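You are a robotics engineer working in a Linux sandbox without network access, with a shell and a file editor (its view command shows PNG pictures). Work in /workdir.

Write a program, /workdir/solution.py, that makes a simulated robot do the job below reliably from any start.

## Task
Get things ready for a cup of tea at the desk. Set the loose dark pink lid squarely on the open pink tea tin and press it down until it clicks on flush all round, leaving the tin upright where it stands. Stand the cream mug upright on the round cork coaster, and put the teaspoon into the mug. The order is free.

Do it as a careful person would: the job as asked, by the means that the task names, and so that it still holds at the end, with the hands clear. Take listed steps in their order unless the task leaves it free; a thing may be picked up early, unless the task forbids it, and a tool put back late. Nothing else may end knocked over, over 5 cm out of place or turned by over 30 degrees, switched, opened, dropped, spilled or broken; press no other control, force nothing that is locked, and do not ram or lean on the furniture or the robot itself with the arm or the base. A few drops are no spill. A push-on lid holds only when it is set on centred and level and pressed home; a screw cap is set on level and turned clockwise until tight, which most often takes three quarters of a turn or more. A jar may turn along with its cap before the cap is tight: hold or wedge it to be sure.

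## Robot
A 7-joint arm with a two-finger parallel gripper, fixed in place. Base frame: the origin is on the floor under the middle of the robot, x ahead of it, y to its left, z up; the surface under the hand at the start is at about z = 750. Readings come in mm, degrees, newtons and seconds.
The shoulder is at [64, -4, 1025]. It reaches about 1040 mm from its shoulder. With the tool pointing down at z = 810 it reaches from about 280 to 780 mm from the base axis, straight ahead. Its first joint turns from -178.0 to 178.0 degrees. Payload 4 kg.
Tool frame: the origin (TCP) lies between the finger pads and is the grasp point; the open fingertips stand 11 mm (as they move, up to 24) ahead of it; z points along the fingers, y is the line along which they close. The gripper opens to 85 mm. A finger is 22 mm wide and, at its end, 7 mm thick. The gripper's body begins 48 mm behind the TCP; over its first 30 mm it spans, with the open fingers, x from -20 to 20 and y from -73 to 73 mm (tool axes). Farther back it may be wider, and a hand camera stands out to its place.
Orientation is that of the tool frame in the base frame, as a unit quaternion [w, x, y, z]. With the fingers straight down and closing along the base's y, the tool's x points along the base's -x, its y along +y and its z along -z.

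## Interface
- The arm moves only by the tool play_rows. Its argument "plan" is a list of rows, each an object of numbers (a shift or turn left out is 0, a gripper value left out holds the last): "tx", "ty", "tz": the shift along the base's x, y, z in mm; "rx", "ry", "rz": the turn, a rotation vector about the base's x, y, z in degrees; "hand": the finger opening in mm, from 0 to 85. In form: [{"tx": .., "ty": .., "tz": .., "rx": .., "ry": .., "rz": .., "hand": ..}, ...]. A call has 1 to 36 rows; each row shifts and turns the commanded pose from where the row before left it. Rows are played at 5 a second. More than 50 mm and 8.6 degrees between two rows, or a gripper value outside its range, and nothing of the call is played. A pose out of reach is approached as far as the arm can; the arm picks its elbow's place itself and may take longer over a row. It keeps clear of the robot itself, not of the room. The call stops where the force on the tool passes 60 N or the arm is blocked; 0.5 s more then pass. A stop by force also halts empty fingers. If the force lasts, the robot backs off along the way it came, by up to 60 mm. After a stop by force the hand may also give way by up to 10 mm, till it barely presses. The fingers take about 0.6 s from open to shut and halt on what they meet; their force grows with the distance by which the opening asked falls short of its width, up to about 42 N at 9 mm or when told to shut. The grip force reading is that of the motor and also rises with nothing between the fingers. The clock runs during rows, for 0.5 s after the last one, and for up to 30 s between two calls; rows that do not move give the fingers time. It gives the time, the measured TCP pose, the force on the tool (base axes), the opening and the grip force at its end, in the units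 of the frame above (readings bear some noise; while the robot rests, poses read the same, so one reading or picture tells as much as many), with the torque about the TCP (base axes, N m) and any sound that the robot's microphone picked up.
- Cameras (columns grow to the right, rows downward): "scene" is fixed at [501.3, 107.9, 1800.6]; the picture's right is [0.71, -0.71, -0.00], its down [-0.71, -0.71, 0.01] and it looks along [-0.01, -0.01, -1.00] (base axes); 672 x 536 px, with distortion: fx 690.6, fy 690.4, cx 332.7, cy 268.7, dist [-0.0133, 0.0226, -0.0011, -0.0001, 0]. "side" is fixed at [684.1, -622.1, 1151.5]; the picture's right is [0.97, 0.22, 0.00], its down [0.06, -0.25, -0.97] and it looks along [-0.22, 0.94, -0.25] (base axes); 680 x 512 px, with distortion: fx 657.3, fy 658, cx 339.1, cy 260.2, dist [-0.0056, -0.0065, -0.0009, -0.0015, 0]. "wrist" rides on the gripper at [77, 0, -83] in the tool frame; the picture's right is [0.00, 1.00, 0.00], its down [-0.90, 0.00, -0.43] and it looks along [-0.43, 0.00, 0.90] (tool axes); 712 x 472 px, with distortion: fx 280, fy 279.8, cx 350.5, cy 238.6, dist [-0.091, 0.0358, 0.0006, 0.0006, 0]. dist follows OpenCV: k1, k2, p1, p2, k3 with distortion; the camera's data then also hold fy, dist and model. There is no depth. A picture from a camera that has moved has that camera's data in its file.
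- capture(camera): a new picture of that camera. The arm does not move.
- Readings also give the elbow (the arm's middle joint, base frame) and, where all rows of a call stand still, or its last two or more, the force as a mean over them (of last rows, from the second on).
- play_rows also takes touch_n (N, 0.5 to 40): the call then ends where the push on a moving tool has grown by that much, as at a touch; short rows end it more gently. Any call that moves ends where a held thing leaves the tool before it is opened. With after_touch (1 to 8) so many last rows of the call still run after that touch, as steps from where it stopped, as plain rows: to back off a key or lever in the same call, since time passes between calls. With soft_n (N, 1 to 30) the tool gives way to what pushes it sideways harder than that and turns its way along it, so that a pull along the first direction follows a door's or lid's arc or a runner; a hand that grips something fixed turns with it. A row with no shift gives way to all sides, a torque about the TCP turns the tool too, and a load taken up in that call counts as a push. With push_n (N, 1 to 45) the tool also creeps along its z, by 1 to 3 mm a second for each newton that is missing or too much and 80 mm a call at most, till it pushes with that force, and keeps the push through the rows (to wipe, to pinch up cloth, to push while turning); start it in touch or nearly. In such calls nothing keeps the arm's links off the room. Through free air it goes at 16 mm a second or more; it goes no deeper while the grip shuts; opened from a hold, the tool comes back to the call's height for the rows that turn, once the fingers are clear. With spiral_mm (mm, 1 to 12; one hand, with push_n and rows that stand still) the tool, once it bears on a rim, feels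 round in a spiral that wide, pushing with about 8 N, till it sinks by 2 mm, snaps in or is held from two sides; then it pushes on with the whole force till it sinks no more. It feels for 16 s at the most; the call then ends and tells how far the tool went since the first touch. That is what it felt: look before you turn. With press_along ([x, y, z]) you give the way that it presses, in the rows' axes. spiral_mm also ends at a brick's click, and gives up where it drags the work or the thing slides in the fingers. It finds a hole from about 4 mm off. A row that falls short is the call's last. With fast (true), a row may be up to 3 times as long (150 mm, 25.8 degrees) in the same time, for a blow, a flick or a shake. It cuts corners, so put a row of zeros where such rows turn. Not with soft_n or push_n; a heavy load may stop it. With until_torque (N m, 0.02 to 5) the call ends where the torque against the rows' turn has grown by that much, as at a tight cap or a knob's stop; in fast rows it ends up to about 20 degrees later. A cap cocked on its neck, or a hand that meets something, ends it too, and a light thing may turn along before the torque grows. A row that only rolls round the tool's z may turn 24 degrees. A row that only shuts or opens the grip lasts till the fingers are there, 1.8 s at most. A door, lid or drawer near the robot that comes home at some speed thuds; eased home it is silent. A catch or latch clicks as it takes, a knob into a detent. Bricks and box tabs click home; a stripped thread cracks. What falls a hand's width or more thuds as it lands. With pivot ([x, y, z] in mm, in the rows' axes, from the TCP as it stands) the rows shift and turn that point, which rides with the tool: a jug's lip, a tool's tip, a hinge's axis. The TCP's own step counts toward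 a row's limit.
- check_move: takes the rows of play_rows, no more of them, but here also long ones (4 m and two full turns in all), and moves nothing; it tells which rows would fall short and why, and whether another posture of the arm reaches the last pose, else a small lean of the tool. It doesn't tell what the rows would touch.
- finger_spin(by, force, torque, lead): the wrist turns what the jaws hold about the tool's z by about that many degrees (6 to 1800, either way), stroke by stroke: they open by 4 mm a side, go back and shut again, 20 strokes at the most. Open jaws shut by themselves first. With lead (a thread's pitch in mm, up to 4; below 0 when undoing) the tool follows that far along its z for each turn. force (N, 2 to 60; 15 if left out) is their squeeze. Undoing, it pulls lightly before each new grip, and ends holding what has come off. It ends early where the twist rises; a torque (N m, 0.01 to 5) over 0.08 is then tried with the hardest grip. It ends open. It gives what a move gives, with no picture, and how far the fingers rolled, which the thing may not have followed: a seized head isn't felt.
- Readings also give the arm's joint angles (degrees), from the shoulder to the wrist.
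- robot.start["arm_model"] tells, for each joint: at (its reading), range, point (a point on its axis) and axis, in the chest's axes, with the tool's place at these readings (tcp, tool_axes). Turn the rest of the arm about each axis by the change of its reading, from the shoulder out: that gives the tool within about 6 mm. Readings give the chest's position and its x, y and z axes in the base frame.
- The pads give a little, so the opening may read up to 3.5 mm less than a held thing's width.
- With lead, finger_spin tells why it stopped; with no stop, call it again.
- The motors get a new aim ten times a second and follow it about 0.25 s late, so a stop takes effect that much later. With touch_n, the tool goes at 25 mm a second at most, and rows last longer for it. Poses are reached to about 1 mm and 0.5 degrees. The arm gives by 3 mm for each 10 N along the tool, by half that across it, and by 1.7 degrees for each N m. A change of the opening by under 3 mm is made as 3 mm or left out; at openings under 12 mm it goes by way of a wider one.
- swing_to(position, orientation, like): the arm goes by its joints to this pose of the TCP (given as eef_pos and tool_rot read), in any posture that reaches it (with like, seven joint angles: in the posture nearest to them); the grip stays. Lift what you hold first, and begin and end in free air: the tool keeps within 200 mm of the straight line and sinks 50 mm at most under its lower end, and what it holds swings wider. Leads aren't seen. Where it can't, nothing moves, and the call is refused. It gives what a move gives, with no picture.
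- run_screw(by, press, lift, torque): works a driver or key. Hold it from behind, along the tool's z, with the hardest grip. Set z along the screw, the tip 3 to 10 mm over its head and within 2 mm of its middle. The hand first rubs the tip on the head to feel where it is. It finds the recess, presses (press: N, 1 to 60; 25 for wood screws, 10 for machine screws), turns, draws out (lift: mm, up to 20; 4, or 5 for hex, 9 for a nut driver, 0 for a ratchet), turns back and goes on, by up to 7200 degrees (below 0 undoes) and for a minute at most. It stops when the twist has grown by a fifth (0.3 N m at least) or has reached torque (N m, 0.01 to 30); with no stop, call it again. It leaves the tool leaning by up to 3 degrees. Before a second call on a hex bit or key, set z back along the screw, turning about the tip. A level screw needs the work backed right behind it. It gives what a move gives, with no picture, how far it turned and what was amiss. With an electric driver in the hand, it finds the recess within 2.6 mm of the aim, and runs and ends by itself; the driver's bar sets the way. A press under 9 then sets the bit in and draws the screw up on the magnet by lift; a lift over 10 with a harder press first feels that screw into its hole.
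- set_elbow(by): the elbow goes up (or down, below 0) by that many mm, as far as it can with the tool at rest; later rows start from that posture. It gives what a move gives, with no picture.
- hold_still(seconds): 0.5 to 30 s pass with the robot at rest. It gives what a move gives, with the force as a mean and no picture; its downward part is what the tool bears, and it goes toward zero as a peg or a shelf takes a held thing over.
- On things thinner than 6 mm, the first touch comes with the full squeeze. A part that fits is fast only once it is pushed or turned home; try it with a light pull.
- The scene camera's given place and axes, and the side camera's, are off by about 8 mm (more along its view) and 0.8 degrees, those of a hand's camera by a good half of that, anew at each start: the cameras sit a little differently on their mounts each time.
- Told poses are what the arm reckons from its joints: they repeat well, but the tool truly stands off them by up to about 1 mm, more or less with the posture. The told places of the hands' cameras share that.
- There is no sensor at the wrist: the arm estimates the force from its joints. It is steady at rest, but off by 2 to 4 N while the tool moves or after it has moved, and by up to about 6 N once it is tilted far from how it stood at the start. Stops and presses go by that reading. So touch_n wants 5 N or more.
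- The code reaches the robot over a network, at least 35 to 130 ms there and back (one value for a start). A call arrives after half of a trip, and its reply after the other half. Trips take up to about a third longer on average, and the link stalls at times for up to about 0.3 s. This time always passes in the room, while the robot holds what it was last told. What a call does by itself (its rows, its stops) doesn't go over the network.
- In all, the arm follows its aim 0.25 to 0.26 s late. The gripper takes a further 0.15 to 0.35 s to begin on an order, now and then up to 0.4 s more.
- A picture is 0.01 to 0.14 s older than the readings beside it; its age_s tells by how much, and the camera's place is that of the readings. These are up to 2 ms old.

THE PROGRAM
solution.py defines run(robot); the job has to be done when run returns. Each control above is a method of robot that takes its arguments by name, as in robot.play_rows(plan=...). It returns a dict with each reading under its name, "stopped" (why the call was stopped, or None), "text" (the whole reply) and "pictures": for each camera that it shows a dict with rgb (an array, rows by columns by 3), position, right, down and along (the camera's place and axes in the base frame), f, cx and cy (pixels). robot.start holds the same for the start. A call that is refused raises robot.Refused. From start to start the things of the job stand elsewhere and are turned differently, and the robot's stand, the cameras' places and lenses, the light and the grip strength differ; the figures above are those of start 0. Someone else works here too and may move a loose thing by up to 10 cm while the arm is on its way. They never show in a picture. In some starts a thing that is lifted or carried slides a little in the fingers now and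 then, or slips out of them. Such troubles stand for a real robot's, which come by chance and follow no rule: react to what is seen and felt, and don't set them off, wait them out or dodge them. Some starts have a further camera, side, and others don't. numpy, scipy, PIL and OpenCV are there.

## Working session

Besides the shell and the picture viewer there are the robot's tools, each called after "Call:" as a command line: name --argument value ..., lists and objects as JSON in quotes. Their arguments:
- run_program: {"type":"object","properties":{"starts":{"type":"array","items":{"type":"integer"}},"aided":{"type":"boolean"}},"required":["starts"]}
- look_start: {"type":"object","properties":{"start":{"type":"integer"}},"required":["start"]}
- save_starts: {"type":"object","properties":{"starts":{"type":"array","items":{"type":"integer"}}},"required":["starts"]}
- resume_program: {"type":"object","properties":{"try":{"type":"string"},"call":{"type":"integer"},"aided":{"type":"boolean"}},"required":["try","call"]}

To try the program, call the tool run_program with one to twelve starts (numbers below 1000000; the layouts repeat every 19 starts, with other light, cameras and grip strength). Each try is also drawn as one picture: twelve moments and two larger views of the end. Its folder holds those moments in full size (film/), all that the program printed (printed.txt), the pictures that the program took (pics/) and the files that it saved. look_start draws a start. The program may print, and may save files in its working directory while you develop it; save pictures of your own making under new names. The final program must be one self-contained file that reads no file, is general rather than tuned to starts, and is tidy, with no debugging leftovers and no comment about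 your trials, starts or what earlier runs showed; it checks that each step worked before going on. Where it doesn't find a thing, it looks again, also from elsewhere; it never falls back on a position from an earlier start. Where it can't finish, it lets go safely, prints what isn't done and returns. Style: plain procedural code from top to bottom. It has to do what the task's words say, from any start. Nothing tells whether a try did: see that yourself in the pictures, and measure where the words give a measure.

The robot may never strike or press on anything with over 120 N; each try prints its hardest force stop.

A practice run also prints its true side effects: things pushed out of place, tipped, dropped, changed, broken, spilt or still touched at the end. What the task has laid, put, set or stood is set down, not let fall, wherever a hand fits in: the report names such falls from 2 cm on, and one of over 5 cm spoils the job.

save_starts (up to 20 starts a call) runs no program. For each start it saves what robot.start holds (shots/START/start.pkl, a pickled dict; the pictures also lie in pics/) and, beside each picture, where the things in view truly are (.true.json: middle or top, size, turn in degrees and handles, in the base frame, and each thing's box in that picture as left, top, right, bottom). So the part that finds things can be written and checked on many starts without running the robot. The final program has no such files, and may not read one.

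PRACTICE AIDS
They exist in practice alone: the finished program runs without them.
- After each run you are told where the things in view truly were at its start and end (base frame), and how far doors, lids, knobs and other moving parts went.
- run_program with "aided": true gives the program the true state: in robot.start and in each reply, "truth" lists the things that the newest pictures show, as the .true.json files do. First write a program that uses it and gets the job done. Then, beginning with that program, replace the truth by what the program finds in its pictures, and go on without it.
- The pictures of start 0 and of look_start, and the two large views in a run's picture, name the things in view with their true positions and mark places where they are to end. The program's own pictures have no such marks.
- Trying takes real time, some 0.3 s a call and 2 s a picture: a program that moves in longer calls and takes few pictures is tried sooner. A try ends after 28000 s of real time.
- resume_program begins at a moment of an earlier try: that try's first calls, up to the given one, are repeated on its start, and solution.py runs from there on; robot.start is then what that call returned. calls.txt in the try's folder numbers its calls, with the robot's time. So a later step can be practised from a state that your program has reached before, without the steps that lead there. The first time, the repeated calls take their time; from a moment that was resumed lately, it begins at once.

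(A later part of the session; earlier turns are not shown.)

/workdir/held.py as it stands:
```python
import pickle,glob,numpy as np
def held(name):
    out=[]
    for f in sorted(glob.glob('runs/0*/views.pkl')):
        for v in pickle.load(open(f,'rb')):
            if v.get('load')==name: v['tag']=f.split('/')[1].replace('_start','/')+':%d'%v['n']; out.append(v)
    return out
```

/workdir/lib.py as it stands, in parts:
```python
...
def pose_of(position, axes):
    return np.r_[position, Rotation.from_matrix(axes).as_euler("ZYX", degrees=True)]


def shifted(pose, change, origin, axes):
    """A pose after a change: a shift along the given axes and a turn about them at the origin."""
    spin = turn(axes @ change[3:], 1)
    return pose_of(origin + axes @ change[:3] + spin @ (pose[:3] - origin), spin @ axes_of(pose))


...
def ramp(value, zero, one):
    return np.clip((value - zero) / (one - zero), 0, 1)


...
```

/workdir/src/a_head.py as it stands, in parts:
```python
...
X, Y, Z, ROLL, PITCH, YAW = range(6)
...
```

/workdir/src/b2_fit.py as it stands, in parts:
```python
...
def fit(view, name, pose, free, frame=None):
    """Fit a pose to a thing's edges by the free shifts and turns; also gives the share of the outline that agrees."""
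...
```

```bash
cd /workdir && cat src/b2_fit.py src/b3_cal.py
```

```text
def edge_strength(name, colour, step):
    """How much each place on colour profiles, which run outward across an outline, looks like its edge."""
    if name == "lid":
        glare = ramp(np.exp(colour[..., ::2].min(-1)), 225, 255)
        pink = np.minimum(colour @ [0.5, -1, 0.5] + 0.3 * glare, 0.3)
        return -gaussian_filter1d(pink, 0.6 / step, axis=1, order=1, mode="nearest") / step
    slope = gaussian_filter1d(np.exp(colour), 0.45 / step, axis=1, order=1, mode="nearest") / step
    slope /= np.exp(colour).mean((1, 2), keepdims=True)
    if name == "coaster":
        return slope[..., 2] - slope[..., 0]
    if name == "tin":
        return slope.mean(-1)
    if name == "mug floor":
        return 2 * gaussian_filter1d(colour.mean(-1), 1 / step, axis=1, order=2, mode="nearest", truncate=6) / step ** 2
    size = np.abs(slope).mean(-1)
    if name == "mug":
        half_wall = round(1.9 / step)
        return np.sqrt(np.roll(size, half_wall, 1) * np.roll(size, -half_wall, 1))
    return size


def fit(view, name, pose, free, frame=None):
    """Fit a pose to a thing's edges by the free shifts and turns; also gives the share of the outline that agrees."""
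    rim, normals = outline(name)
    step, sideways, moves = 0.1, np.cross(UP, normals), np.eye(6)[free]
    frame = frame or (pose[:3], np.eye(3))
    for reach in (5, 3, 2):
        points = rim.copy()
        if name == "lid":
            eye = (view["origin"] - pose[:3]) @ axes_of(pose)
            points[((eye - rim) * normals).sum(1) > 0, 2] = -3
        ticks = np.arange(-reach - 3, reach + 3, step)
        lines = points[:, None] + ticks[:, None] * normals[:, None]
        strips = [sample(view, placed(lines + s * sideways[:, None], pose)) for s in (-0.7, 0, 0.7)]
        strength = edge_strength(name, np.mean([s[0] for s in strips], 0), step) * (np.abs(ticks) <= reach)
        visible = strips[1][1].all(1)
        used = visible & (strength.max(1) > 0.03)
        if used.sum() < 30:
            return pose, 0.0
        edges = lines[np.arange(len(lines)), strength.argmax(1)][used]
        pixels = project(view, placed(edges, pose))
        along = project(view, placed(edges + sideways[used], pose)) - pixels
        across = along[:, ::-1] * [1, -1] / (along ** 2).sum(1, keepdims=True)

        def misses(values):
            trial = shifted(pose, values @ moves, *frame)
            return ((project(view, placed(points[used], trial)) - pixels) * across).sum(1)

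        result = least_squares(misses, np.zeros(len(free)), loss="cauchy", f_scale=reach / 5)
        pose = shifted(pose, result.x @ moves, *frame)
    return pose, (np.abs(result.fun) < 1.0).sum() / max(visible.sum(), 80)


def handle_bearing(view, mug):
    """The way that the mug's handle points: where a cream bar runs out from its wall."""
    bearings = np.arange(360.0)
    strip = np.linspace([50, 0, 84], [72, 0, 70], 16)[:, None] + np.arange(-12, 12.5, 0.5)[:, None] * [0, 1, 0]
    colour, seen = sample(view, np.array([strip.reshape(-1, 3) @ turn(UP, b).T for b in bearings]) + mug[:3])
    colour, seen = colour.reshape(-1, *strip.shape), seen.reshape(-1, *strip.shape[:2])
    colour = np.concatenate([colour, 2 * (colour[..., :1] - colour[..., 2:])], -1)
    across, along = (np.linalg.norm(gaussian_filter1d(colour, 0.8 / step, axis, 1), axis=-1) / step
                     for axis, step in ((2, 0.5), (1, 1.5)))
    edge = np.maximum(across - along, 0) / (across + 0.05) * seen
    match = edge[:, :, 8:16].max(2).mean(1) * edge[:, :, -16:-8].max(2).mean(1)
    middle, left, right = (colour[:, :, s].mean((1, 2)) for s in (slice(17, 32), slice(0, 6), slice(-6, None)))
    match *= 0.3 + ramp(middle[:, 3] - (left[:, 3] + right[:, 3]) / 2, -0.05, 0.15)
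    match *= ramp(middle[:, 1] - np.maximum(left[:, 1], right[:, 1]), -0.8, -0.3)
    return bearings[gaussian_filter1d(match, 1.5, mode="wrap").argmax()]


def bar_in_mug(view, mug):
    """How sharply a bar, such as the handle of a spoon, stands out across the mug's smooth inner wall and rim."""
    rings = np.arange(26, 38)[:, None, None] * np.array([level(b) for b in range(360)])
    colour, _ = sample(view, mug[:3] + rings + SHAPES["mug"][2] * UP)
    fine, coarse = (gaussian_filter1d(colour, width, axis=1, order=1, mode="wrap") for width in (1.2, 5))
    return np.median(maximum_filter1d(np.linalg.norm(fine - coarse, axis=-1), 21, mode="wrap"), axis=0).max()


def clutter_map(view, name, pose):
    """A search tree of the places (x, y) round a thing where the view shows anything but bare desk."""
    grid = level_grid(pose, 200, 2.0)
    colour, seen = sample(view, grid + 4 * UP)
    red = cv2.blur(colour[..., 0] - colour[..., 1], (5, 5))
    odd = (np.abs(edge_field(colour, seen, sharp=True)) > 0.6) | (seen & (red > np.percentile(red[seen], 30) + 0.25))
    places = grid[odd][:, :2]
    return cKDTree(places[cKDTree(placed(body(name), pose)[:, :2]).query(places)[0] > (18 if name == "spoon" else 9)])


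def solve_mount(picture):
    """The hand camera's mounting error, from where it shows the open fingers; None if they are unclear."""
    position, axes, opening = picture["hand"]
    grey = np.log(picture["rgb"].mean(-1) + 12)
    edges = np.vstack([np.linspace(a, b, count) for a, b, count in PAD_EDGES]) + [0, opening / 2, 0]
    ways = np.vstack([np.tile(np.subtract(b, a) / 100, (count, 1)) for a, b, count in PAD_EDGES])
    side = np.repeat([1, -1], len(edges))
    points, ways = (np.vstack([p, p * [1, -1, 1]]) @ axes.T for p in (edges, ways))
    pixels = project(mounted(picture), position + points)
    inward = (project(mounted(picture), position + points + ways) - pixels)[:, ::-1] * [1, -1] * side[:, None]
    inward /= np.linalg.norm(inward, axis=1, keepdims=True)

    def darkening(image, places, gap):
        out, into = (map_coordinates(image, (places + s * inward).T[::-1], order=1, mode="nearest") for s in (-gap, gap))
        return out - into

    def misses(mount):
        gaps = ((project(mounted(picture, mount), position + points) - pixels) * inward).sum(1)
        return np.r_[gaps, mount / [20, 20, 20, 0.45, 0.45, 1]]

    shifts = np.mgrid[-50:51, -50:51].reshape(2, -1).T
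    contrast = np.clip(darkening(grey, pixels + shifts[:, None], 2.5), -0.5, 0.5)
    for s in (1, -1):
        pixels[side == s] += shifts[contrast[side == s].sum(0).argmax()]
    mount = least_squares(misses, np.zeros(6)).x
    smooth = cv2.GaussianBlur(np.exp(grey), (0, 0), 0.7)
    for reach in (6, 3, 2):
        ticks = np.arange(-reach, reach, 0.05)
        pixels = project(mounted(picture, mount), position + points)
        slope = darkening(smooth, pixels + ticks[:, None, None] * inward, 0.75)
        pixels += ticks[slope.argmax(1), None] * inward
        mount = least_squares(misses, mount, loss="soft_l1", f_scale=0.5).x
    return mount if np.percentile(np.abs(misses(mount)), 90) < 0.6 else None
```

```bash
cd /workdir && cat src/c_motion.py src/d_look.py
```

```text
# ---------------------------------------------------------------- moving the arm

def hand_turn(heading, lean=0.0):
    """The tool's axes with its camera side at this bearing and its fingers leant that way from straight down."""
    return turn(UP, heading) @ turn([0, 1, 0], -lean) @ np.diag([1.0, -1.0, -1.0])


def joints_for(job, position, axes):
    """The elbow-up joint angles of a tool pose, and by how many degrees they stay inside their limits."""
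    upper, fore, hand = job["links"]
    wrist = position - hand * axes[:, 2] - job["shoulder"]
    span = np.linalg.norm(wrist)
    bend = np.arccos(np.clip((span ** 2 - upper ** 2 - fore ** 2) / (2 * upper * fore), -1, 1))
    pitch = np.arccos(wrist[2] / span) - np.arctan2(fore * np.sin(bend), upper + fore * np.cos(bend))
    forearm = turn(UP, bearing(wrist)) @ turn([0, 1, 0], np.degrees(pitch + bend))
    a, b, c = Rotation.from_matrix(forearm.T @ axes).as_euler("ZYZ", degrees=True)
    angles = np.array([bearing(wrist), np.degrees(pitch), 0, np.degrees(bend), -a, b, wrap(180 - c)])
    low, high = job["limits"].T
    return angles, min((angles - low).min(), (high - angles).min(), b - 5)


def note(job, reply):
    """Keep the readings of a reply."""
    job["clicked"] |= "snap" in reply.get("text", "")
    job.update(position=np.array(reply["eef_pos"], float), width=reply["width"], reply=reply,
               axes=Rotation.from_quat(np.roll(reply["tool_rot"], -1)).as_matrix())


def rows_through(job, poses, pace):
    """Rows from the present pose through the given ones, at most pace mm long."""
    rows, position, axes = [], job["position"], job["axes"]
    for next_position, next_axes in poses:
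        shift = next_position - position
        twist = Rotation.from_matrix(next_axes @ axes.T).as_rotvec(degrees=True)
        count = int(max(np.linalg.norm(shift) / pace, np.linalg.norm(twist) / 8)) + 1
        rows += [dict(zip(("tx", "ty", "tz", "rx", "ry", "rz"), (np.r_[shift, twist] / count).tolist()))] * count
        position, axes = next_position, next_axes
    return rows


def play(job, rows, **options):
    """Play rows and check that the load is still there; tells why the arm stopped early, if it did."""
    for first in range(0, len(rows), 36):
        note(job, job["robot"].play_rows(plan=rows[first:first + 36], **options))
        if job["load"] and job["width"] < HELD_WIDTH[job["load"]][0]:
            name, job["load"] = job["load"], None
            job["things"][name] = np.r_[load_pose(job)[:2], job["desk"], 0, 0, 0]
            job["fallen"].add(name)
            raise Setback(f"the {name} slipped out of the fingers")
        if job["reply"]["stopped"]:
            break
    return job["reply"]["stopped"]


def move(job, position, axes=None, pace=35, **options):
    """Go straight to a pose."""
    return play(job, rows_through(job, [(position, job["axes"] if axes is None else axes)], pace), **options)


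def set_opening(job, width):
    play(job, [{"hand": float(width)}, {}])


def arc(job, start, end):
    """Poses between two poses, round the robot and with the wrist rolled the way that its joint allows."""
    ends = []
    for position, axes in (start, end):
        offset = position - job["shoulder"]
        tilt = Rotation.align_vectors([axes[:, 2]], [-UP])[0]
        roll = wrap(bearing(tilt.inv().apply(axes[:, 0])) - bearing(offset))
        joint = joints_for(job, position, axes)[0][6]
        ends.append(np.r_[np.hypot(*offset[:2]), bearing(offset), offset[2], joint + wrap(roll - joint), tilt.as_rotvec(degrees=True)])
    change = np.abs(ends[1] - ends[0])
    count = int(max(np.linalg.norm(end[0] - start[0]) / 30, np.hypot(change[1] + change[3], np.linalg.norm(change[4:])) / 7.5)) + 1
    return [(job["shoulder"] + s[0] * level(s[1]) + s[2] * UP, turn(s[4:], 1) @ hand_turn(s[1] + s[3]))
            for s in np.linspace(*ends, count + 1)]


def hand_points(job, width, fingers=True):
    """Points on the hand and on what it holds, in the tool frame."""
    points = [box(low, high) for low, high in HAND_BOXES]
    if fingers:
        y, tip = width / 2, fingertip(width)
        finger = np.vstack([box((-11, y, tip - 38), (11, y + 13, tip)), box((-15, y, -48), (15, y + 28, tip - 38))])
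        points += [finger, finger * [1, -1, 1]]
    if job["load"]:
        points.append(body(job["load"]) @ job["hold"][1].T + job["hold"][0])
    return np.vstack(points)


def obstacles(job, *ignored):
    """A search tree of the surfaces of the known things."""
    points = [placed(body(name), pose) for name, pose in job["things"].items() if name not in (job["load"], *ignored)]
    return cKDTree(np.vstack(points + [np.zeros((0, 3))]))


def gap(tree, points, limit=40.0):
    """The least distance of points from those of a tree, up to a limit."""
    return min(tree.query(points, distance_upper_bound=limit)[0].min(), limit)


def choose(job, options, width, *ignored):
    """The best of (cost, position, axes, ...) options that the arm reaches and that leaves the hand room."""
    hand, tree = hand_points(job, width), obstacles(job, *ignored)
    best, best_cost = None, np.inf
    for cost, position, axes, *rest in sorted(options, key=lambda option: option[0]):
        if cost >= best_cost:
            break
        spare = min(joints_for(job, position + rise * UP, axes)[1] for rise in (0, 60))
        room = gap(tree, hand @ axes.T + position) if spare > 12 else 0
        cost += 2 * max(32 - spare, 0) + 2 * max(30 - room, 0)
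        if room > 7 and cost < best_cost:
            best, best_cost = (position, axes, *rest), cost
    return best


def travel(job, position, axes):
    """Go up, across and down to a pose, just high enough to clear the things on the desk."""
    hand, tree = hand_points(job, job["width"]), obstacles(job, "coaster")
    ends = [(job["position"], job["axes"]), (position, axes)]
    for height in job["desk"] + CLEARANCE[job["load"]] + np.arange(0, 200, 15):
        path = [(p + max(height - p[2] - (hand @ a[2]).min(), 0) * UP, a) for p, a in arc(job, *ends)]
        if all(gap(tree, hand @ a.T + p, 20) > 15 for p, a in path):
            break
    stopped = play(job, rows_through(job, path + ends[1:], 35 if job["load"] is None else 20))
    if stopped or np.linalg.norm(position - job["position"]) > 8:
        raise Setback(f"the arm did not get where it should ({stopped})")


# ---------------------------------------------------------------- looking

def look(job):
    """A picture of the hand camera, taken at rest."""
    play(job, [{}])
    picture = job["robot"].capture(camera="wrist")["pictures"]["wrist"]
    return dict(mounted(picture, job["mount"]), hand=(job["position"], job["axes"], job["width"]))


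def scene_view(job):
    return mounted(job["robot"].capture(camera="scene")["pictures"]["scene"])


def stand_aside(job, way):
    """Take the arm, elbow up, to one side of the desk and high above it."""
    position, axes = job["shoulder"] + 420 * level(way) + 30 * UP, hand_turn(way)
    if job["position"][2] < position[2] - 60 or job["load"]:
        travel(job, position, axes)
    if not job["load"]:
        note(job, job["robot"].swing_to(position=position.tolist(), like=joints_for(job, position, axes)[0].tolist(),
                                        orientation=np.roll(Rotation.from_matrix(axes).as_quat(), 1).tolist()))


def survey(job):
    """Sweep the hand camera over the desk, and find from the fingers in its pictures how it truly sits."""
    views = []
    for way in (-8, 10, 28, 46, 64, 82, 70, 50, 30, 10):
        travel(job, job["shoulder"] + 600 * level(way) - 50 * UP, hand_turn(way, 25))
        views.append(look(job))
        blend = dict(views[-1], rgb=np.mean([view["rgb"] for view in views], 0))
        mount = solve_mount(blend) if len(views) >= 6 else None
        if mount is not None:
            job.update(mount=mount, survey=views)
            return
    raise Setback("the hand camera does not show the fingers clearly")


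def measure(job, view, name, near):
    """The exact pose of a thing that the view shows round a place, or None."""
    free = [X, Y] if name in ("mug", "coaster") else [X, Y, YAW]
    for score, guess in search(view, name, near, 190, 1.5):
        pose, share = fit(view, name, guess, free + [Z])
        if pose[2] < job["desk"] + {"spoon": 15, "lid": 9}.get(name, 3):
            pose, share = fit(view, name, np.r_[pose[:2], job["desk"], pose[3:]], free)
        moved = apart(pose, job["things"][name]) if name in job["things"] else np.inf
        if share > 0.55 and score + share > (0.9 if moved < 6 else 1.2) and abs(pose[2] - near[2]) < 30:
            job["view"] = view
            if job["load"] and moved < 3:
                return job["things"][name]
            if name == "mug":
                pose[3] = handle_bearing(view, pose)
            return pose
    return None


def vantage(job, name, near):
    """A tool pose from which the hand camera looks straight down on a thing, or past the load at it."""
    way, hand = bearing(near[:3] - job["shoulder"]), hand_points(job, job["width"])
    top, options = near[:3] + outline(name)[0][0, 2] * UP, []
    if job["load"]:
        height = job["desk"] + (CLEARANCE["mug"] if job["load"] == "mug" else 140)
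        outward = level(way + wrap(bearing(top - job["position"]) + 90 - way, 180))
        for swing, side, rise in product(range(-180, 180, 15), (-0.75, 0.75), (0, 100)):
            axes = turn(UP, swing) @ job["axes"]
            sight, eye = axes @ [-0.15, side, 1], axes @ CAMERA_IN_HAND
            position = top - eye + sight * (height + rise - (hand @ axes[2]).min() + eye[2] - top[2]) / sight[2]
            aside = (position - top) @ outward
            detour = max(aside / 4, -2 * aside) + apart(position, job["position"]) / 4
            options.append((abs(swing) / 4 + rise + detour, position, axes))
    else:
        for swing, lean, rise in product((0, -45, 45), range(0, 55, 5), (0, 100)):
            axes = hand_turn(way + swing, lean)
            position = np.r_[(top - axes @ CAMERA_IN_HAND)[:2], job["desk"] + 160 + rise - (hand @ axes[2]).min()]
            options.append((abs(swing) / 2 + abs(lean - 20) + rise, position, axes))
    return choose(job, options, job["width"])


def inspect(job, name, near):
    """Look down on a place, then on the thing seen near it; gives its pose or None."""
    for _ in range(3):
        stance = vantage(job, name, near)
        if stance is None:
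            return None
        travel(job, *stance)
        pose = measure(job, look(job), name, near)
        if pose is None:
            return None
        job["things"][name] = pose
        if apart(pose, near) < 15:
            return pose
        near = pose
    return None


def likely_places(job, name, views):
    """Where these views seem to show a thing, the likeliest place first."""
    found = []
    for view in views:
        centre, reach = (view["origin"], 330) if "hand" in view else (job["shoulder"] + 400 * level(35), 700)
        found += search(view, name, np.r_[centre[:2], job["desk"]], reach, 2.0)
    return [pose for score, pose in sorted(found, key=lambda item: -item[0]) if score > 0.4]


def hints(job, name):
    """Places where a thing may be: where it was, where earlier pictures show it, then where new ones do."""
    if name in job["things"]:
        last = job["things"][name]
        yield last
        yield np.r_[last[:2], job["desk"]]
        if job["load"]:
            return
        if name in ("lid", "spoon"):
            yield from (job["things"][base][:3] + SHAPES[base][2] * UP for base in ("tin", "mug")
                        if base in job["things"] and apart(last, job["things"][base]) < 120)
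    else:
        yield from likely_places(job, name, [job["scene"]])[:1]
        yield from likely_places(job, name, job["survey"])
    for side, ways in ((-25, range(-20, 101, 20)), (80, range(90, -11, -20))):
        stand_aside(job, side)
        yield from likely_places(job, name, [scene_view(job)])
        for way in ways:
            travel(job, job["shoulder"] + 600 * level(way) - 20 * UP, hand_turn(way + 90, 15))
            yield from likely_places(job, name, [look(job)])[:1]


def locate(job, name):
    """The pose of a thing as it is now."""
    tried = []
    for near in hints(job, name):
        visits = sum(np.linalg.norm(near[:3] - place) < 40 for place in tried)
        if 380 < apart(near, job["shoulder"]) < 960 and visits < 2:
            tried.append(near[:3])
            pose = inspect(job, name, near)
            if pose is not None:
                return pose
    job["things"].pop(name, None)
    raise Setback(f"the {name} is nowhere to be seen")


def known(job, name):
    """The pose of a thing as it was last seen; looks for it if it has been lost."""
    return job["things"][name] if name in job["things"] else locate(job, name)
```

```bash
cd /workdir && cat src/e_handle.py
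```

```text
# ---------------------------------------------------------------- handling things

def tool_for(job, pose):
    """The tool pose that brings the load to a pose."""
    axes = axes_of(pose) @ job["hold"][1].T
    return pose[:3] - axes @ job["hold"][0], axes


def load_pose(job):
    return pose_of(job["position"] + job["axes"] @ job["hold"][0], job["axes"] @ job["hold"][1])


def set_hold(job, pose):
    job["hold"] = (pose[:3] - job["position"]) @ job["axes"], job["axes"].T @ axes_of(pose)


def check_hold(job, view):
    """Measure how the load sits between the fingers, as it may slide or swing. A spoon on edge shows no outline."""
    name, expected = job["load"], load_pose(job)
    if job["width"] < ON_EDGE_WIDTH:
        return
    shape, free = {"lid": ("lid", [X, Y, Z, YAW]), "mug": ("mug floor", [X, Y, Z]),
                   "spoon": ("spoon", [X, Y, PITCH, YAW])}[name]
    pinch = (job["position"] + job["axes"][:, 2] * (fingertip(job["width"]) - 5), job["axes"])
    best, best_score = None, 0.4
    for swing, sag in product((0, 6, -6, 12, -12, 18, -18), (0, 6, 12, 18)):
        guess = shifted(expected, np.r_[-sag * job["axes"][2], 0, swing, 0], *pinch)
        if name == "mug":
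            guess[3:] = expected[3:]
        pose, share = fit(view, shape, guess, free, pinch)
        score = share - 0.03 * np.sqrt(abs(swing)) - 0.003 * sag
        if score > best_score:
            best, best_score = pose, score
        if best_score > 0.8:
            break
    if best is None:
        raise Setback(f"the {name} does not sit well between the fingers")
    set_hold(job, best)


def feel_down(job, position, axes, beyond):
    """Come down to a pose and feel on a little further; tells whether the hand or its load met something."""
    if job["position"][2] > position[2] + 7 and move(job, position + 6 * UP, axes, 5, touch_n=8):
        return True
    return bool(move(job, position - beyond * UP, axes, 1.3, touch_n=6))


def pick(job, name, position, axes, opening):
    """Take a thing by the given grasp, after a last look from just above it, and lift it clear."""
    pose, rise = job["things"][name], 65 if name == "mug" else 45
    if opening < OPEN:
        set_opening(job, opening)
    travel(job, position + rise * UP, axes)
    view, free = look(job), [X, Y] if name == "mug" else [X, Y, YAW]
    now, share = fit(view, name, pose, free)
    if max(share, fit(view, name, now, free + [Z])[1]) < 0.45 or apart(now, pose) > 6:
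        raise Setback(f"the {name} is no longer where it was")
    twist = turn(UP, now[3] - pose[3])
    position, axes = now[:3] + twist @ (position - pose[:3]), twist @ axes
    move(job, position + (rise - 20) * UP, axes, 10)
    feel_down(job, position, axes, 5 if name == "spoon" else 0)
    if job["position"][2] > position[2] + (20 if name == "spoon" else 4):
        raise Setback(f"the fingers met something above the {name}")
    set_opening(job, 0)
    if not HELD_WIDTH[name][0] < job["width"] < HELD_WIDTH[name][1]:
        raise Setback(f"the fingers missed the {name}")
    job["things"][name], job["load"] = now, name
    set_hold(job, now)
    move(job, position + CLEARANCE[name] * UP, axes, 12)


def hover(job, pose, height):
    """Carry the load to a height above a pose, and see to it that it hangs true there."""
    for _ in range(3):
        position, axes = tool_for(job, pose)
        travel(job, position + height * UP, axes)
        check_hold(job, look(job))
        if np.linalg.norm(tool_for(job, pose)[0] - position) < 6:
            return
    raise Setback(f"the {job['load']} keeps sliding between the fingers")


def let_go(job):
    """Part the fingers, draw the hand up out of the way and open it."""
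    if job["load"]:
        job["things"][job["load"]] = load_pose(job)
    job["load"] = None
    opening = np.clip(job["width"] + 10, 16, OPEN)
    set_opening(job, opening)
    move(job, job["position"] + 65 * UP, pace=15)
    if opening < OPEN:
        set_opening(job, OPEN)


def put_down(job, pose):
    """Set the load down at a pose and let go of it."""
    position, axes = tool_for(job, pose)
    travel(job, position + CLEARANCE[job["load"]] * UP, axes)
    feel_down(job, position, axes, 6)
    let_go(job)
```

```bash
cd /workdir && cat src/f_job.py
```

```text
# ---------------------------------------------------------------- the lid

def touch_lid(job, x, y):
    """Bring the shut fingertips down on a spot of the lid's top; tells whether they met it there."""
    lid = job["things"]["lid"]
    spot, way = placed(np.array([x, y, 18]), lid), bearing(lid[:3] - job["shoulder"])
    turns = [(abs(swing) / 4 + 4 * lean, hand_turn(way + swing, lean)) for swing in range(-135, 136, 45) for lean in (0, 25)]
    stance = choose(job, [(cost, spot - axes[:, 2] * fingertip(0), axes) for cost, axes in turns], 0, *lid_and_base(job))
    if stance is None:
        raise Setback("there is no room to touch the lid")
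    set_opening(job, 0)
    travel(job, stance[0] + 25 * UP, stance[1])
    return feel_down(job, *stance, 7)


def lid_and_base(job):
    """The lid, and the tin too if the lid lies on it."""
    return ("lid", "tin") if job["things"]["lid"][2] > job["desk"] + 80 else ("lid",)


def crowding(job, clutter, position, axes):
    """How many points of the open hand would stand low over clutter."""
    hand = hand_points(job, OPEN) @ axes.T + position
    low = hand[hand[:, 2] < job["desk"] + 30]
    return (clutter.query(low[:, :2])[0] < 3).sum()


def take_lid(job, leans, back=0.0):
    """Take the lid by two sides that have room for the fingers, some way back from its middle."""
    tin, lid = job["things"]["tin"], locate(job, "lid")
    clutter, options = clutter_map(job["view"], "lid", lid), []
    for heading, lean in product(lid[3] + np.arange(4) * 90, leans):
        axes = hand_turn(heading, lean)
        position = lid[:3] - back * level(heading) + (4 + 8 * abs(axes[2, 0])) * UP - axes[:, 2] * fingertip(OPEN)
        cost = 2 * crowding(job, clutter, position, axes) + abs(wrap(heading - bearing(tin - lid))) / 10 + 1.5 * abs(lean)
        options.append((cost, position, axes, heading))
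    grasp = choose(job, options, OPEN, *lid_and_base(job))
    if grasp is None:
        raise Setback("there is no room to take the lid")
    lid[3] = grasp[2]
    pick(job, "lid", *grasp[:2], OPEN)


def right_lid(job):
    """Feel whether the lid lies open side up; if so, stand it on an edge, tilted so that it tips over."""
    locate(job, "lid")
    top_up = touch_lid(job, 0, 0)
    let_go(job)
    if top_up:
        job["fallen"].remove("lid")
        return
    take_lid(job, leans=(55,), back=14)
    lid, options = job["things"]["lid"], []
    clutter = clutter_map(job["view"], "lid", lid)
    for heading in range(0, 360, 15):
        pose = np.r_[0, 0, 0, heading, 115, 0.0]
        pose[:3] = lid[:3] - 41 * level(heading) - placed(np.array([41, 0, 18]), pose)
        position, axes = tool_for(job, pose)
        options.append((2 * crowding(job, clutter, position, axes) + abs(wrap(heading - lid[3])) / 10, position, axes, pose))
    choice = choose(job, options, OPEN)
    if choice is None:
        raise Setback("there is no room to turn the lid over")
    put_down(job, choice[2])
    job["things"]["lid"] = lid


def seat_lid(job):
    """Hook one corner of the held lid over the tin's rim, level it and let it down; tells whether it went on."""
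    tin = locate(job, "tin")
    check_hold(job, job["view"])
    yaw = load_pose(job)[3]
    seats = [tin + [0, 0, LID_HOME, quarter, 0, 0] for quarter in range(0, 360, 90)]
    choice = choose(job, [(abs(wrap(s[3] - yaw)) / 5, *tool_for(job, s), s) for s in seats], OPEN, "tin")
    if choice is None:
        raise Setback("there is no room to set the lid on the tin")
    seat = choice[2]
    hover(job, seat, 36)
    for ahead, height, tilt, pace in ((7.5, 28, 10, 10), (7.5, 17.5, 10, 4), (-5, 17.5, 10, 3), (-5, 9, 0, 1.5)):
        pose = shifted(seat, np.array([ahead, 0, height, 0, tilt, 0]), seat[:3], turn(UP, seat[3] + 45))
        if move(job, *tool_for(job, pose), pace, touch_n=7):
            break
    else:
        if feel_down(job, *tool_for(job, seat), 5) and load_pose(job)[2] < seat[2] + 8:
            return True
    move(job, job["position"] + 25 * UP, pace=8)
    return False


def press_lid(job):
    """Press on the middle of the lid with the shut fingertips, and on its corners if that brings no click."""
    for x, y in ((0, 0), (18, 18), (-18, -18), (18, -18), (-18, 18)):
        if not touch_lid(job, x, y):
            raise Setback("the fingertips did not meet the lid")
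        play(job, [{}] * 8, push_n=45)
        if not job["clicked"]:
            play(job, [{"tz": -0.5}] * 6 + [{}] * 2)
        move(job, job["position"] + 35 * UP, pace=10)
        if job["clicked"]:
            break
    let_go(job)


def check_lid(job):
    """See that the lid is down over the tin's mouth, centred and turned like the tin."""
    lid, tin = locate(job, "lid"), job["things"]["tin"]
    if apart(lid, tin) > 6 or abs(lid[2] - tin[2] - LID_HOME) > 6 or abs(wrap(lid[3] - tin[3], 90)) > 6:
        job["clicked"] = False
        raise Setback("the lid does not sit squarely on the tin")


def close_tin(job):
    if not job["clicked"]:
        known(job, "tin")
        for _ in range(3):
            if "lid" in job["fallen"]:
                right_lid(job)
        if "lid" in job["fallen"]:
            raise Setback("the lid lies upside down")
        take_lid(job, leans=(0, 15, -15, 30, 40))
        if not (seat_lid(job) or seat_lid(job)):
            raise Setback("the lid did not go over the rim of the tin")
        let_go(job)
    check_lid(job)
    press_lid(job)
    check_lid(job)
    if not job["clicked"]:
        raise Setback("the lid has not clicked home")


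# ---------------------------------------------------------------- the mug

def take_mug(job):
    """Take the mug round its body, with the fingers and the palm clear of its handle and rim."""
    mug = locate(job, "mug")
    way, position = bearing(mug[:3] - job["shoulder"]), mug[:3] + 77 * UP
    palm, tree = hand_points(job, OPEN, fingers=False), cKDTree(placed(body("mug"), mug))
    options = []
    for swing, lean in product(range(-90, 91, 5), range(10, 60, 5)):
        askew, axes = abs(wrap(mug[3] - way - swing, 180)), hand_turn(way + swing, lean)
        if askew < 52 and gap(tree, palm @ axes.T + position, 8) > 5:
            options.append((abs(swing) / 2 + abs(lean - 20) + 2 * max(askew - 40, 0), position, axes))
    grasp = choose(job, options, OPEN, "mug")
    if grasp is None:
        raise Setback("the mug is out of reach")
    pick(job, "mug", *grasp, OPEN)


def mug_on_coaster(job):
    known(job, "coaster")
    take_mug(job)
    coaster = locate(job, "coaster")
    check_hold(job, job["view"])
    yaw = load_pose(job)[3]
    stands = [np.r_[coaster[:3] + SHAPES["coaster"][2] * UP, yaw + a, 0, 0] for a in range(-180, 180, 10)]
    choice = choose(job, [(abs(s[3] - yaw) / 5, *tool_for(job, s), s) for s in stands], OPEN, "coaster")
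    if choice is None:
        raise Setback("there is no room to stand the mug on the coaster")
    hover(job, choice[2], 15)
    if not feel_down(job, *tool_for(job, choice[2]), 10):
        raise Setback("the mug did not come to rest on the coaster")
    let_go(job)
    mug = locate(job, "mug")
    sideways = job["axes"][:, 1]
    move(job, job["position"] + np.copysign(110, (mug - job["things"].get("tin", mug))[:3] @ sideways) * sideways)
    under, share = fit(look(job), "coaster", coaster, [X, Y])
    if share < 0.3 or apart(mug, under) > 8:
        raise Setback("the mug does not stand in the middle of the coaster")


# ---------------------------------------------------------------- the spoon

def spoon_pinch(spoon, station, axes):
    """The tool's place for a pinch at a station along the lying spoon, with the fingertips on the desk."""
    rise = 8 * abs(axes[2, 0]) + PINCH_OPENING / 2 * abs(axes[2, 1])
    return spoon[:3] + station * level(spoon[3]) + rise * UP - axes[:, 2] * fingertip(10)


def handle_grasp(job, spoon):
    """A pinch on the spoon's handle that leaves its bowl free and in sight of the hand camera, or None."""
    turns = [(2 * abs(lean - 5), hand_turn(spoon[3], lean)) for lean in range(-5, 11, 5)]
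    return choose(job, [(cost, spoon_pinch(spoon, -34, axes), axes) for cost, axes in turns], PINCH_OPENING, "spoon")


def lay_spoon_handy(job):
    """Take the spoon by its neck and lay it on bare desk close by, where its handle can be taken."""
    spoon = job["things"]["spoon"]
    clutter = clutter_map(job["view"], "spoon", spoon)
    changes = [np.r_[x, y, 0, a, 0, 0] for x, y, a in product(range(-90, 91, 15), range(-90, 91, 15), range(-180, 180, 15))]
    for change in sorted(changes, key=np.linalg.norm):
        place = spoon + change
        leeway = [place + np.r_[25 * level(bearing(place[:3] - job["shoulder"])), a, 0, 0] for a in (-15, 15)]
        if gap(clutter, placed(body("spoon"), place)[:, :2]) > 20 and all(handle_grasp(job, p) for p in leeway + [place]):
            break
    else:
        raise Setback("there is no free place to lay the spoon")
    options, spin = [], turn(UP, change[3])
    for flip, way, lean in product((0, 180), range(0, 360, 30), range(0, 41, 10)):
        axes = turn(level(way), lean) @ hand_turn(spoon[3] + flip)
        if choose(job, [(0, spoon_pinch(place, 0, spin @ axes), spin @ axes)], PINCH_OPENING, "spoon"):
            options.append((lean + 60 * abs(axes[2, 1]), spoon_pinch(spoon, 0, axes), axes))
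    grasp = choose(job, options, PINCH_OPENING, "spoon")
    if grasp is None:
        raise Setback("the spoon is out of reach")
    pick(job, "spoon", *grasp, PINCH_OPENING)
    put_down(job, place)


def look_into_mug(job):
    """Tells whether the spoon shows in the mug; a mug that has left the coaster is to be stood on it again."""
    mug = locate(job, "mug")
    if mug_on_coaster in job["done"] and apart(mug, job["things"]["coaster"]) > 12:
        job["done"].remove(mug_on_coaster)
        raise Setback("the mug has been moved")
    return bar_in_mug(job["view"], mug) > 0.09


def spoon_in_mug(job):
    if "spoon" in job["things"] and look_into_mug(job):
        return
    known(job, "mug")
    grasp = handle_grasp(job, locate(job, "spoon"))
    if grasp is None:
        lay_spoon_handy(job)
        grasp = handle_grasp(job, locate(job, "spoon"))
    if grasp is None:
        raise Setback("the spoon's handle is out of reach")
    pick(job, "spoon", *grasp, PINCH_OPENING)
    look_into_mug(job)
    check_hold(job, job["view"])
    mug, options = job["things"]["mug"], []
    for yaw in range(0, 360, 10):
        rest = np.r_[0, 0, 0, yaw, 66, 0.0]
        rest[:3] = mug[:3] + 18 * level(yaw) + (SHAPES["mug floor"][2] + 1) * UP - placed(SPOON[-1], rest)
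        options.append((abs(wrap(yaw - load_pose(job)[3])) / 10, *tool_for(job, rest), rest))
    choice = choose(job, options, PINCH_OPENING, "mug", "coaster")
    if choice is None:
        raise Setback("there is no room to put the spoon into the mug")
    hover(job, choice[2], 110)
    position, axes = tool_for(job, choice[2])
    move(job, position + 100 * UP, axes, 6)
    feel_down(job, position, axes, 0)
    if job["position"][2] > position[2] + 15:
        move(job, position + 110 * UP, axes, 10)
        raise Setback("the spoon met something on its way into the mug")
    let_go(job)
    if not look_into_mug(job):
        raise Setback("the spoon does not show in the mug")


# ---------------------------------------------------------------- the job

def get_bearings(job):
    """Look the desk over and find the things that the others go on or into."""
    stand_aside(job, -25)
    job["scene"] = scene_view(job)
    survey(job)
    job["desk"] = np.median([locate(job, name)[2] for name in ("mug", "coaster", "tin")])


def free_hand(job):
    """Put any load back where it was taken, and leave the hand open and clear."""
    if job["load"]:
        put_down(job, job["things"][job["load"]])
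    else:
        let_go(job)


def attempt(job, step):
    """Do a step; tells whether it went through."""
    try:
        step(job)
    except (Setback, job["robot"].Refused) as trouble:
        print(f"Setback: {trouble}")
        return False
    return True


def run(robot):
    model, chest = robot.start["arm_model"], np.array(robot.start["chest position"])
    joints = np.vstack([model["point"], model["tcp"]]) + chest
    job = {"robot": robot, "limits": np.array(model["range"]), "shoulder": np.r_[joints[0, :2], joints[1, 2]],
           "links": np.linalg.norm(np.diff(joints[1::2], axis=0), axis=1),
           "mount": np.zeros(6), "desk": DESK_Z, "things": {}, "load": None, "clicked": False,
           "fallen": set(), "done": set()}
    note(job, robot.start)
    goals = {close_tin: "the lid pressed onto the tin", mug_on_coaster: "the mug on the coaster",
             spoon_in_mug: "the spoon in the mug"}
    ready = attempt(job, get_bearings) or attempt(job, get_bearings)
    tries_left = dict.fromkeys(goals, ATTEMPTS if ready else 0)
    while waiting := [step for step in goals if step not in job["done"] and tries_left[step]]:
        step = waiting[0]
        tries_left[step] -= 1
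        if attempt(job, step):
            job["done"].add(step)
        elif not (attempt(job, free_hand) or attempt(job, free_hand)):
            break
    attempt(job, free_hand)
    missing = [goal for step, goal in goals.items() if step not in job["done"]]
    print(f"Not done: {', '.join(missing)}." if missing else "All is ready for tea.")
```

```bash
cd /workdir && cat src/z_dev.py src/x_drop.py src/x_base.py; cat t44.py t46.py t43.py; cat lq.sh; ls runs
```

```text
# ---- dev only
import pickle as _pk, time as _tm, traceback as _tb
np.set_printoptions(precision=1,suppress=True,linewidth=200)
_L=[];_V=[];_N=[0]
def LOG(*a): _L.append(' '.join(str(x) for x in a))
class _Proxy:
    def __init__(s,r): s.r=r; s.start=r.start; s.Refused=r.Refused
    def __getattr__(s,n):
        def f(**k):
            r=getattr(s.r,n)(**k); _N[0]+=1
            if 'eef_pos' in r:
                skip=('clock','eef_pos','tool_rot','force','torque','width','grip_force','joint','elbow','chest','mean force')
                ex=[l for l in r['text'].split('\n') if not l.startswith(skip)]; ex=[l[:70] for l in ex]
                LOG('#%d'%_N[0],n[:4],len(k.get('plan',[])),{a:b for a,b in k.items() if a not in('plan','like','position','orientation')} or '',r['eef_pos'],'F',r['force'],'w',r['width'],'J',np.round(r['joint angles']).astype(int),*ex)
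            return r
        return f
def _wrap(name,fmt):
    g=globals()[name]
    def f(*a,**k):
        r=g(*a,**k); t=fmt(a,r)
        if t: LOG('   ',name,*t)
        return r
    globals()[name]=f
def _keep(a,r):
    r['n']=_N[0]; j=a[0]
    _V.append(dict(r,things={k:v.copy() for k,v in j['things'].items()},load=j['load'],held=load_pose(j) if j['load'] else None)); return ('pic',_N[0])
_wrap('look',_keep)
_wrap('fit',lambda a,r:(a[1],r[0],'d',r[0]-a[2],'%.2f'%r[1]))
_wrap('search',lambda a,r:(a[1],*['%.2f %s'%(s,p[[0,1,3]]) for s,p in r[:2]]))
_wrap('set_hold',lambda a,r:(a[0]['load'],a[0]['hold'][0],Rotation.from_matrix(np.diag([1,-1,-1])@a[0]['hold'][1]).as_euler('YXZ',degrees=True)))
_wrap('bar_in_mug',lambda a,r:('%.3f'%r,))
_wrap('solve_mount',lambda a,r:(r,))
_wrap('handle_bearing',lambda a,r:(r,))
_run=run
_si=Setback.__init__
def _init(s,*a): LOG('!!! SETBACK',*a); _si(s,*a)
Setback.__init__=_init
def run(robot):
    t=_tm.process_time()
    try: _run(_Proxy(robot))
    except Exception: print(_tb.format_exc()[-700:])
    LOG('cpu',_tm.process_time()-t)
    open('log.txt','w').write('\n'.join(_L)+'\n'); _pk.dump(_V,open('views.pkl','wb'))
# fault injection: lets go of each thing once, after a random number of rows of its first carry
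_play=play; _left={}; _DROP=globals().get('_DROP',('lid','mug','spoon'))
def play(job, rows, **o):
    n=job['load']
    if n in _DROP:
        if n not in _left:
            g=np.random.default_rng(int(job['robot'].start['pictures']['scene']['rgb'].sum())+len(n))
            _left[n]=int(g.integers(3,{'lid':21,'mug':32,'spoon':38}[n]))
        k=_left[n]; _left[n]-=len(rows)
        if 0<=k<len(rows):
            rows=[dict(r) for r in rows[:k+3]][:33]; rows[max(k-1,0)]['hand']=85. if n!='spoon' else 30.
            r=job['robot'].play_rows(plan=rows); LOG('!!! DROP',n,r['eef_pos'])
            return _play(job,[{'hand':0.},{}])
    return _play(job,rows,**o)

def _job(robot, mount, things):
    job = {"robot": robot, "limits": np.array([[-175.0, 175.0], [-126.0, 126.0], [-175.0, 175.0], [2.0, 145.0], [-175.0, 175.0], [-117.0, 117.0], [-175.0, 175.0]]), "shoulder": np.array([60.0, 0.0, 1024.8]),
           "links": np.array([420.8, 314.4, 309.5]),
           "mount": np.array(mount,float), "desk": DESK_Z, "things": {k:np.array(v,float) for k,v in things.items()}, "load": None, "clicked": False, "done": set()}
    note(job, robot.start)
    return job
import os,sys; os.environ['OMP_NUM_THREADS']='1'
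from held import *; import lib; from lib import *
cap=float(sys.argv[1]); sg=float(sys.argv[2])
def es(name,colour,step):
    p=np.clip(colour@[.5,-1,.5]+0.3*ramp(np.exp(colour[..., ::2].min(-1)), 225, 255),-1,cap)
    return -gaussian_filter1d(p,sg/step,axis=1,order=1,mode='nearest')/step
lib.edge_strength=es
out=[]
for v in held('lid'):
    if v['tag'].startswith(('007/3:6','010/7:5','010/7:8')): continue
    p,a,w=v['hand']; nominal=pose_of(p+a[:,2]*15,a@np.diag([1,-1,-1]))
    pinch=(p+a[:,2]*7,a); res=[]
    for swing,o in product((0,6,-6,12,-12),(0,6,12)):
        pose,share=fit(v,'lid',shifted(nominal,np.r_[0,0,o,0,swing,0],*pinch),[X,Y,Z,YAW],pinch)
        res.append((swing,((pose[:3]-p)@a)[2],share))
    res=np.array(res); z=res[:3][res[:3,2].argmax()]; wrong=(res[:,0]!=0)|(abs(res[:,1]-z[1])>2.5)
    out.append('%.0f:%.0f/%.0f'%(z[1],z[2]*100,res[wrong,2].max()*100))
print(cap,sg,*out)
import os,sys; os.environ['OMP_NUM_THREADS']='1'
import pickle,glob; import lib; from lib import *
old=lib.edge_strength
def lin(name,colour,step):
    c=np.exp(colour); p=(c@[.5,-1,.5])/c.mean((1,2))[:,None]+0.3*ramp(c[...,::2].min(-1),225,255)
    return -gaussian_filter1d(p,.5/step,axis=1,order=1,mode='nearest')/step
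def nocap(name,colour,step):
    p=colour@[.5,-1,.5]+0.3*ramp(np.exp(colour[...,::2].min(-1)),225,255)
    return -gaussian_filter1d(p,.5/step,axis=1,order=1,mode='nearest')/step
W=[]
for f in sorted(glob.glob('runs/0*/views.pkl')):
    for v in pickle.load(open(f,'rb')):
        l=v['things'].get('lid')
        if l is not None and not v['load'] and apart(l,v['origin'])<25 and l[2]<760: W.append((v,np.r_[l[:2],750,l[3:]])); break
for es in (old,nocap,lin):
    lib.edge_strength=es; R=[fit(v,'lid',l,[X,Y,Z,YAW]) for v,l in W]
    print(*['%.0f:%.0f'%(p[2]-750,s*100) for p,s in R])
import os; os.environ['OMP_NUM_THREADS']='1'
from held import *; import lib; from lib import *
np.set_printoptions(precision=2,suppress=True,linewidth=200)
V=[v for v in held('lid') if v['tag'] in ('010/7:46','010/7:79','010/7:91','010/8:55','010/8:86','009/4:86','008/1:36','009/5:48','009/2:51')]
for half,rad,top,bot in [(38,15,16.7,-3),(38,15,16.7,-4),(38,14,16.7,-4),(37.7,14,16.7,-4),(37.7,14,17.3,-3),(37.7,14.5,17.3,-3),(38,14.5,17.3,-2.5),(37.5,14,17.3,-3)]:
    SHAPES['lid']=(half,rad,top); lib.LB=[bot]; R=[]
    for v in V:
        p,a,w=v['hand']; pinch=(p+a[:,2]*7,a)
        q,s=fit(v,'lid',v['held'],[X,Y,Z,YAW],pinch); r,t=fit(v,'lid',v['held'],[X,Y,Z,PITCH,YAW],pinch)
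        R.append(np.r_[((q-v['held'])[:3]@a)[[0,2]],s,Rotation.from_matrix(axes_of(r)@axes_of(v['held']).T).as_rotvec(degrees=True)@a[:,1],t])
    print((half,rad,top,bot),np.mean(R,0),np.std(R,0))
#!/bin/bash
python3 lg.py "$@" | grep -v handle_b | sed -E 's/ d \[[^]]*\]//; s/ J \[[^]]*\]//; s/ 0\. 0\.\]/]/; s/stopped in row/stop/' | cut -c1-110
002_start0
006_start1
006_start10
006_start14
006_start16
006_start17
006_start18
006_start34
006_start4
006_start6
006_start7
006_start8
006_start9
007_start3
008_start0
008_start1
009_start2
009_start4
009_start5
010_start6
010_start7
010_start8
010_start9
011_start9
012_start9
013_start6
013_start7
013_start9
014_start10
014_start11
014_start12
014_start13
014_start14
014_start15
015_start11
015_start9
016_start11
```

```bash
cd /workdir && cat > t47.py <<'EOF'
import os,sys; os.environ['OMP_NUM_THREADS']='1'
from held import *; import lib; from lib import *
old=lib.edge_strength
def lin(name,colour,step):
    c=np.exp(colour); p=(c@[.5,-1,.5])/c.mean((1,2))[:,None]+0.3*ramp(c[...,::2].min(-1),225,255)
    return -gaussian_filter1d(p,.5/step,axis=1,order=1,mode='nearest')/step
lib.edge_strength={'old':old,'lin':lin}[sys.argv[1]]
out=[]
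for v in held('lid'):
    if v['tag'].startswith(('007/3:6','010/7:5','010/7:8')): continue
    p,a,w=v['hand']; nominal=pose_of(p+a[:,2]*15,a@np.diag([1,-1,-1]))
    pinch=(p+a[:,2]*7,a); res=[]
    for swing,o in product((0,6,-6,12,-12),(0,6,12)):
        pose,share=fit(v,'lid',shifted(nominal,np.r_[0,0,o,0,swing,0],*pinch),[X,Y,Z,YAW],pinch)
        res.append((swing,((pose[:3]-p)@a)[2],share,((pose[:3]-p)@a)[0]))
    res=np.array(res); z=res[:3][res[:3,2].argmax()]; wrong=(res[:,0]!=0)|(abs(res[:,1]-z[1])>2.5)
    out.append('%.1f,%.0f:%.0f/%.0f'%(z[3],z[1],z[2]*100,res[wrong,2].max()*100))
print(sys.argv[1],*out)
EOF
(python3 t47.py old & python3 t47.py lin; wait); python3 t46.py
```

```text
lin 0.1,17:96/79 0.2,17:97/82 0.9,17:99/83 0.8,15:98/83 0.8,14:87/79 0.3,14:90/73 0.1,15:97/80 0.2,15:84/77 0.3,15:90/74 0.5,14:97/83 0.8,14:95/76 0.7,14:92/78 -2.1,15:93/79 -2.2,15:87/80 -2.4,15:85/76 -1.1,16:92/78 -1.6,16:87/77 -1.3,16:89/77 0.5,14:97/82 0.0,14:95/82 0.4,14:98/80 0.2,20:97/84 -0.1,21:97/86 -1.3,14:96/81 -0.6,14:92/76 -1.4,16:95/81 -1.2,16:96/75 -1.0,16:94/82 -0.2,16:97/86 0.2,22:89/81 0.5,22:97/82 0.4,22:98/79 0.6,16:96/84 0.6,16:92/85 -0.2,19:80/73 0.0,19:81/79 -0.4,15:96/83 -0.5,16:96/84 -3.1,20:96/83 -3.1,20:87/72 0.1,17:92/80 0.5,17:81/77 -2.1,17:95/80 -1.7,17:93/77 -1.8,16:97/83 -2.2,20:96/82 -2.7,20:81/87 -1.9,17:97/80 -1.3,17:93/86
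old -0.1,17:89/80 0.3,16:96/85 0.9,17:93/81 0.1,15:96/75 -1.1,16:80/77 -1.3,15:89/82 -0.1,15:93/79 -0.2,15:76/72 1.4,14:90/91 0.4,14:95/83 0.3,14:88/71 2.0,13:76/77 -2.2,15:88/82 -4.5,17:80/71 -0.8,15:96/92 -1.1,16:88/79 -3.9,18:79/70 -0.3,16:84/88 0.4,14:93/78 -0.3,15:95/80 0.3,14:94/83 0.2,20:92/79 0.7,20:95/87 -1.7,15:94/79 -0.8,15:94/79 -1.4,16:96/82 -1.6,16:95/81 -0.9,16:88/79 -0.5,16:96/79 0.1,22:88/75 0.6,22:98/82 0.4,22:97/82 0.2,16:96/81 0.5,16:89/80 -2.2,21:79/75 -2.2,21:82/83 -0.3,15:96/84 -0.0,15:87/76 -3.3,21:96/83 -2.7,20:81/79 0.1,17:94/86 0.9,17:76/87 -2.5,17:96/78 -1.3,17:75/68 -2.0,17:96/82 -2.3,20:92/82 -1.8,20:80/86 -2.1,17:94/83 -1.3,17:84/81
0:79 2:94 2:88 1:78 2:92 -0:74 0:0 0:0 0:0 0:0 3:14
-0:82 1:94 2:86 1:85 1:92 -1:72 0:0 0:0 0:0 0:0 1:19
3:100 3:100 3:100 4:100 4:100 3:91 0:0 0:0 0:0 0:0 8:21
```

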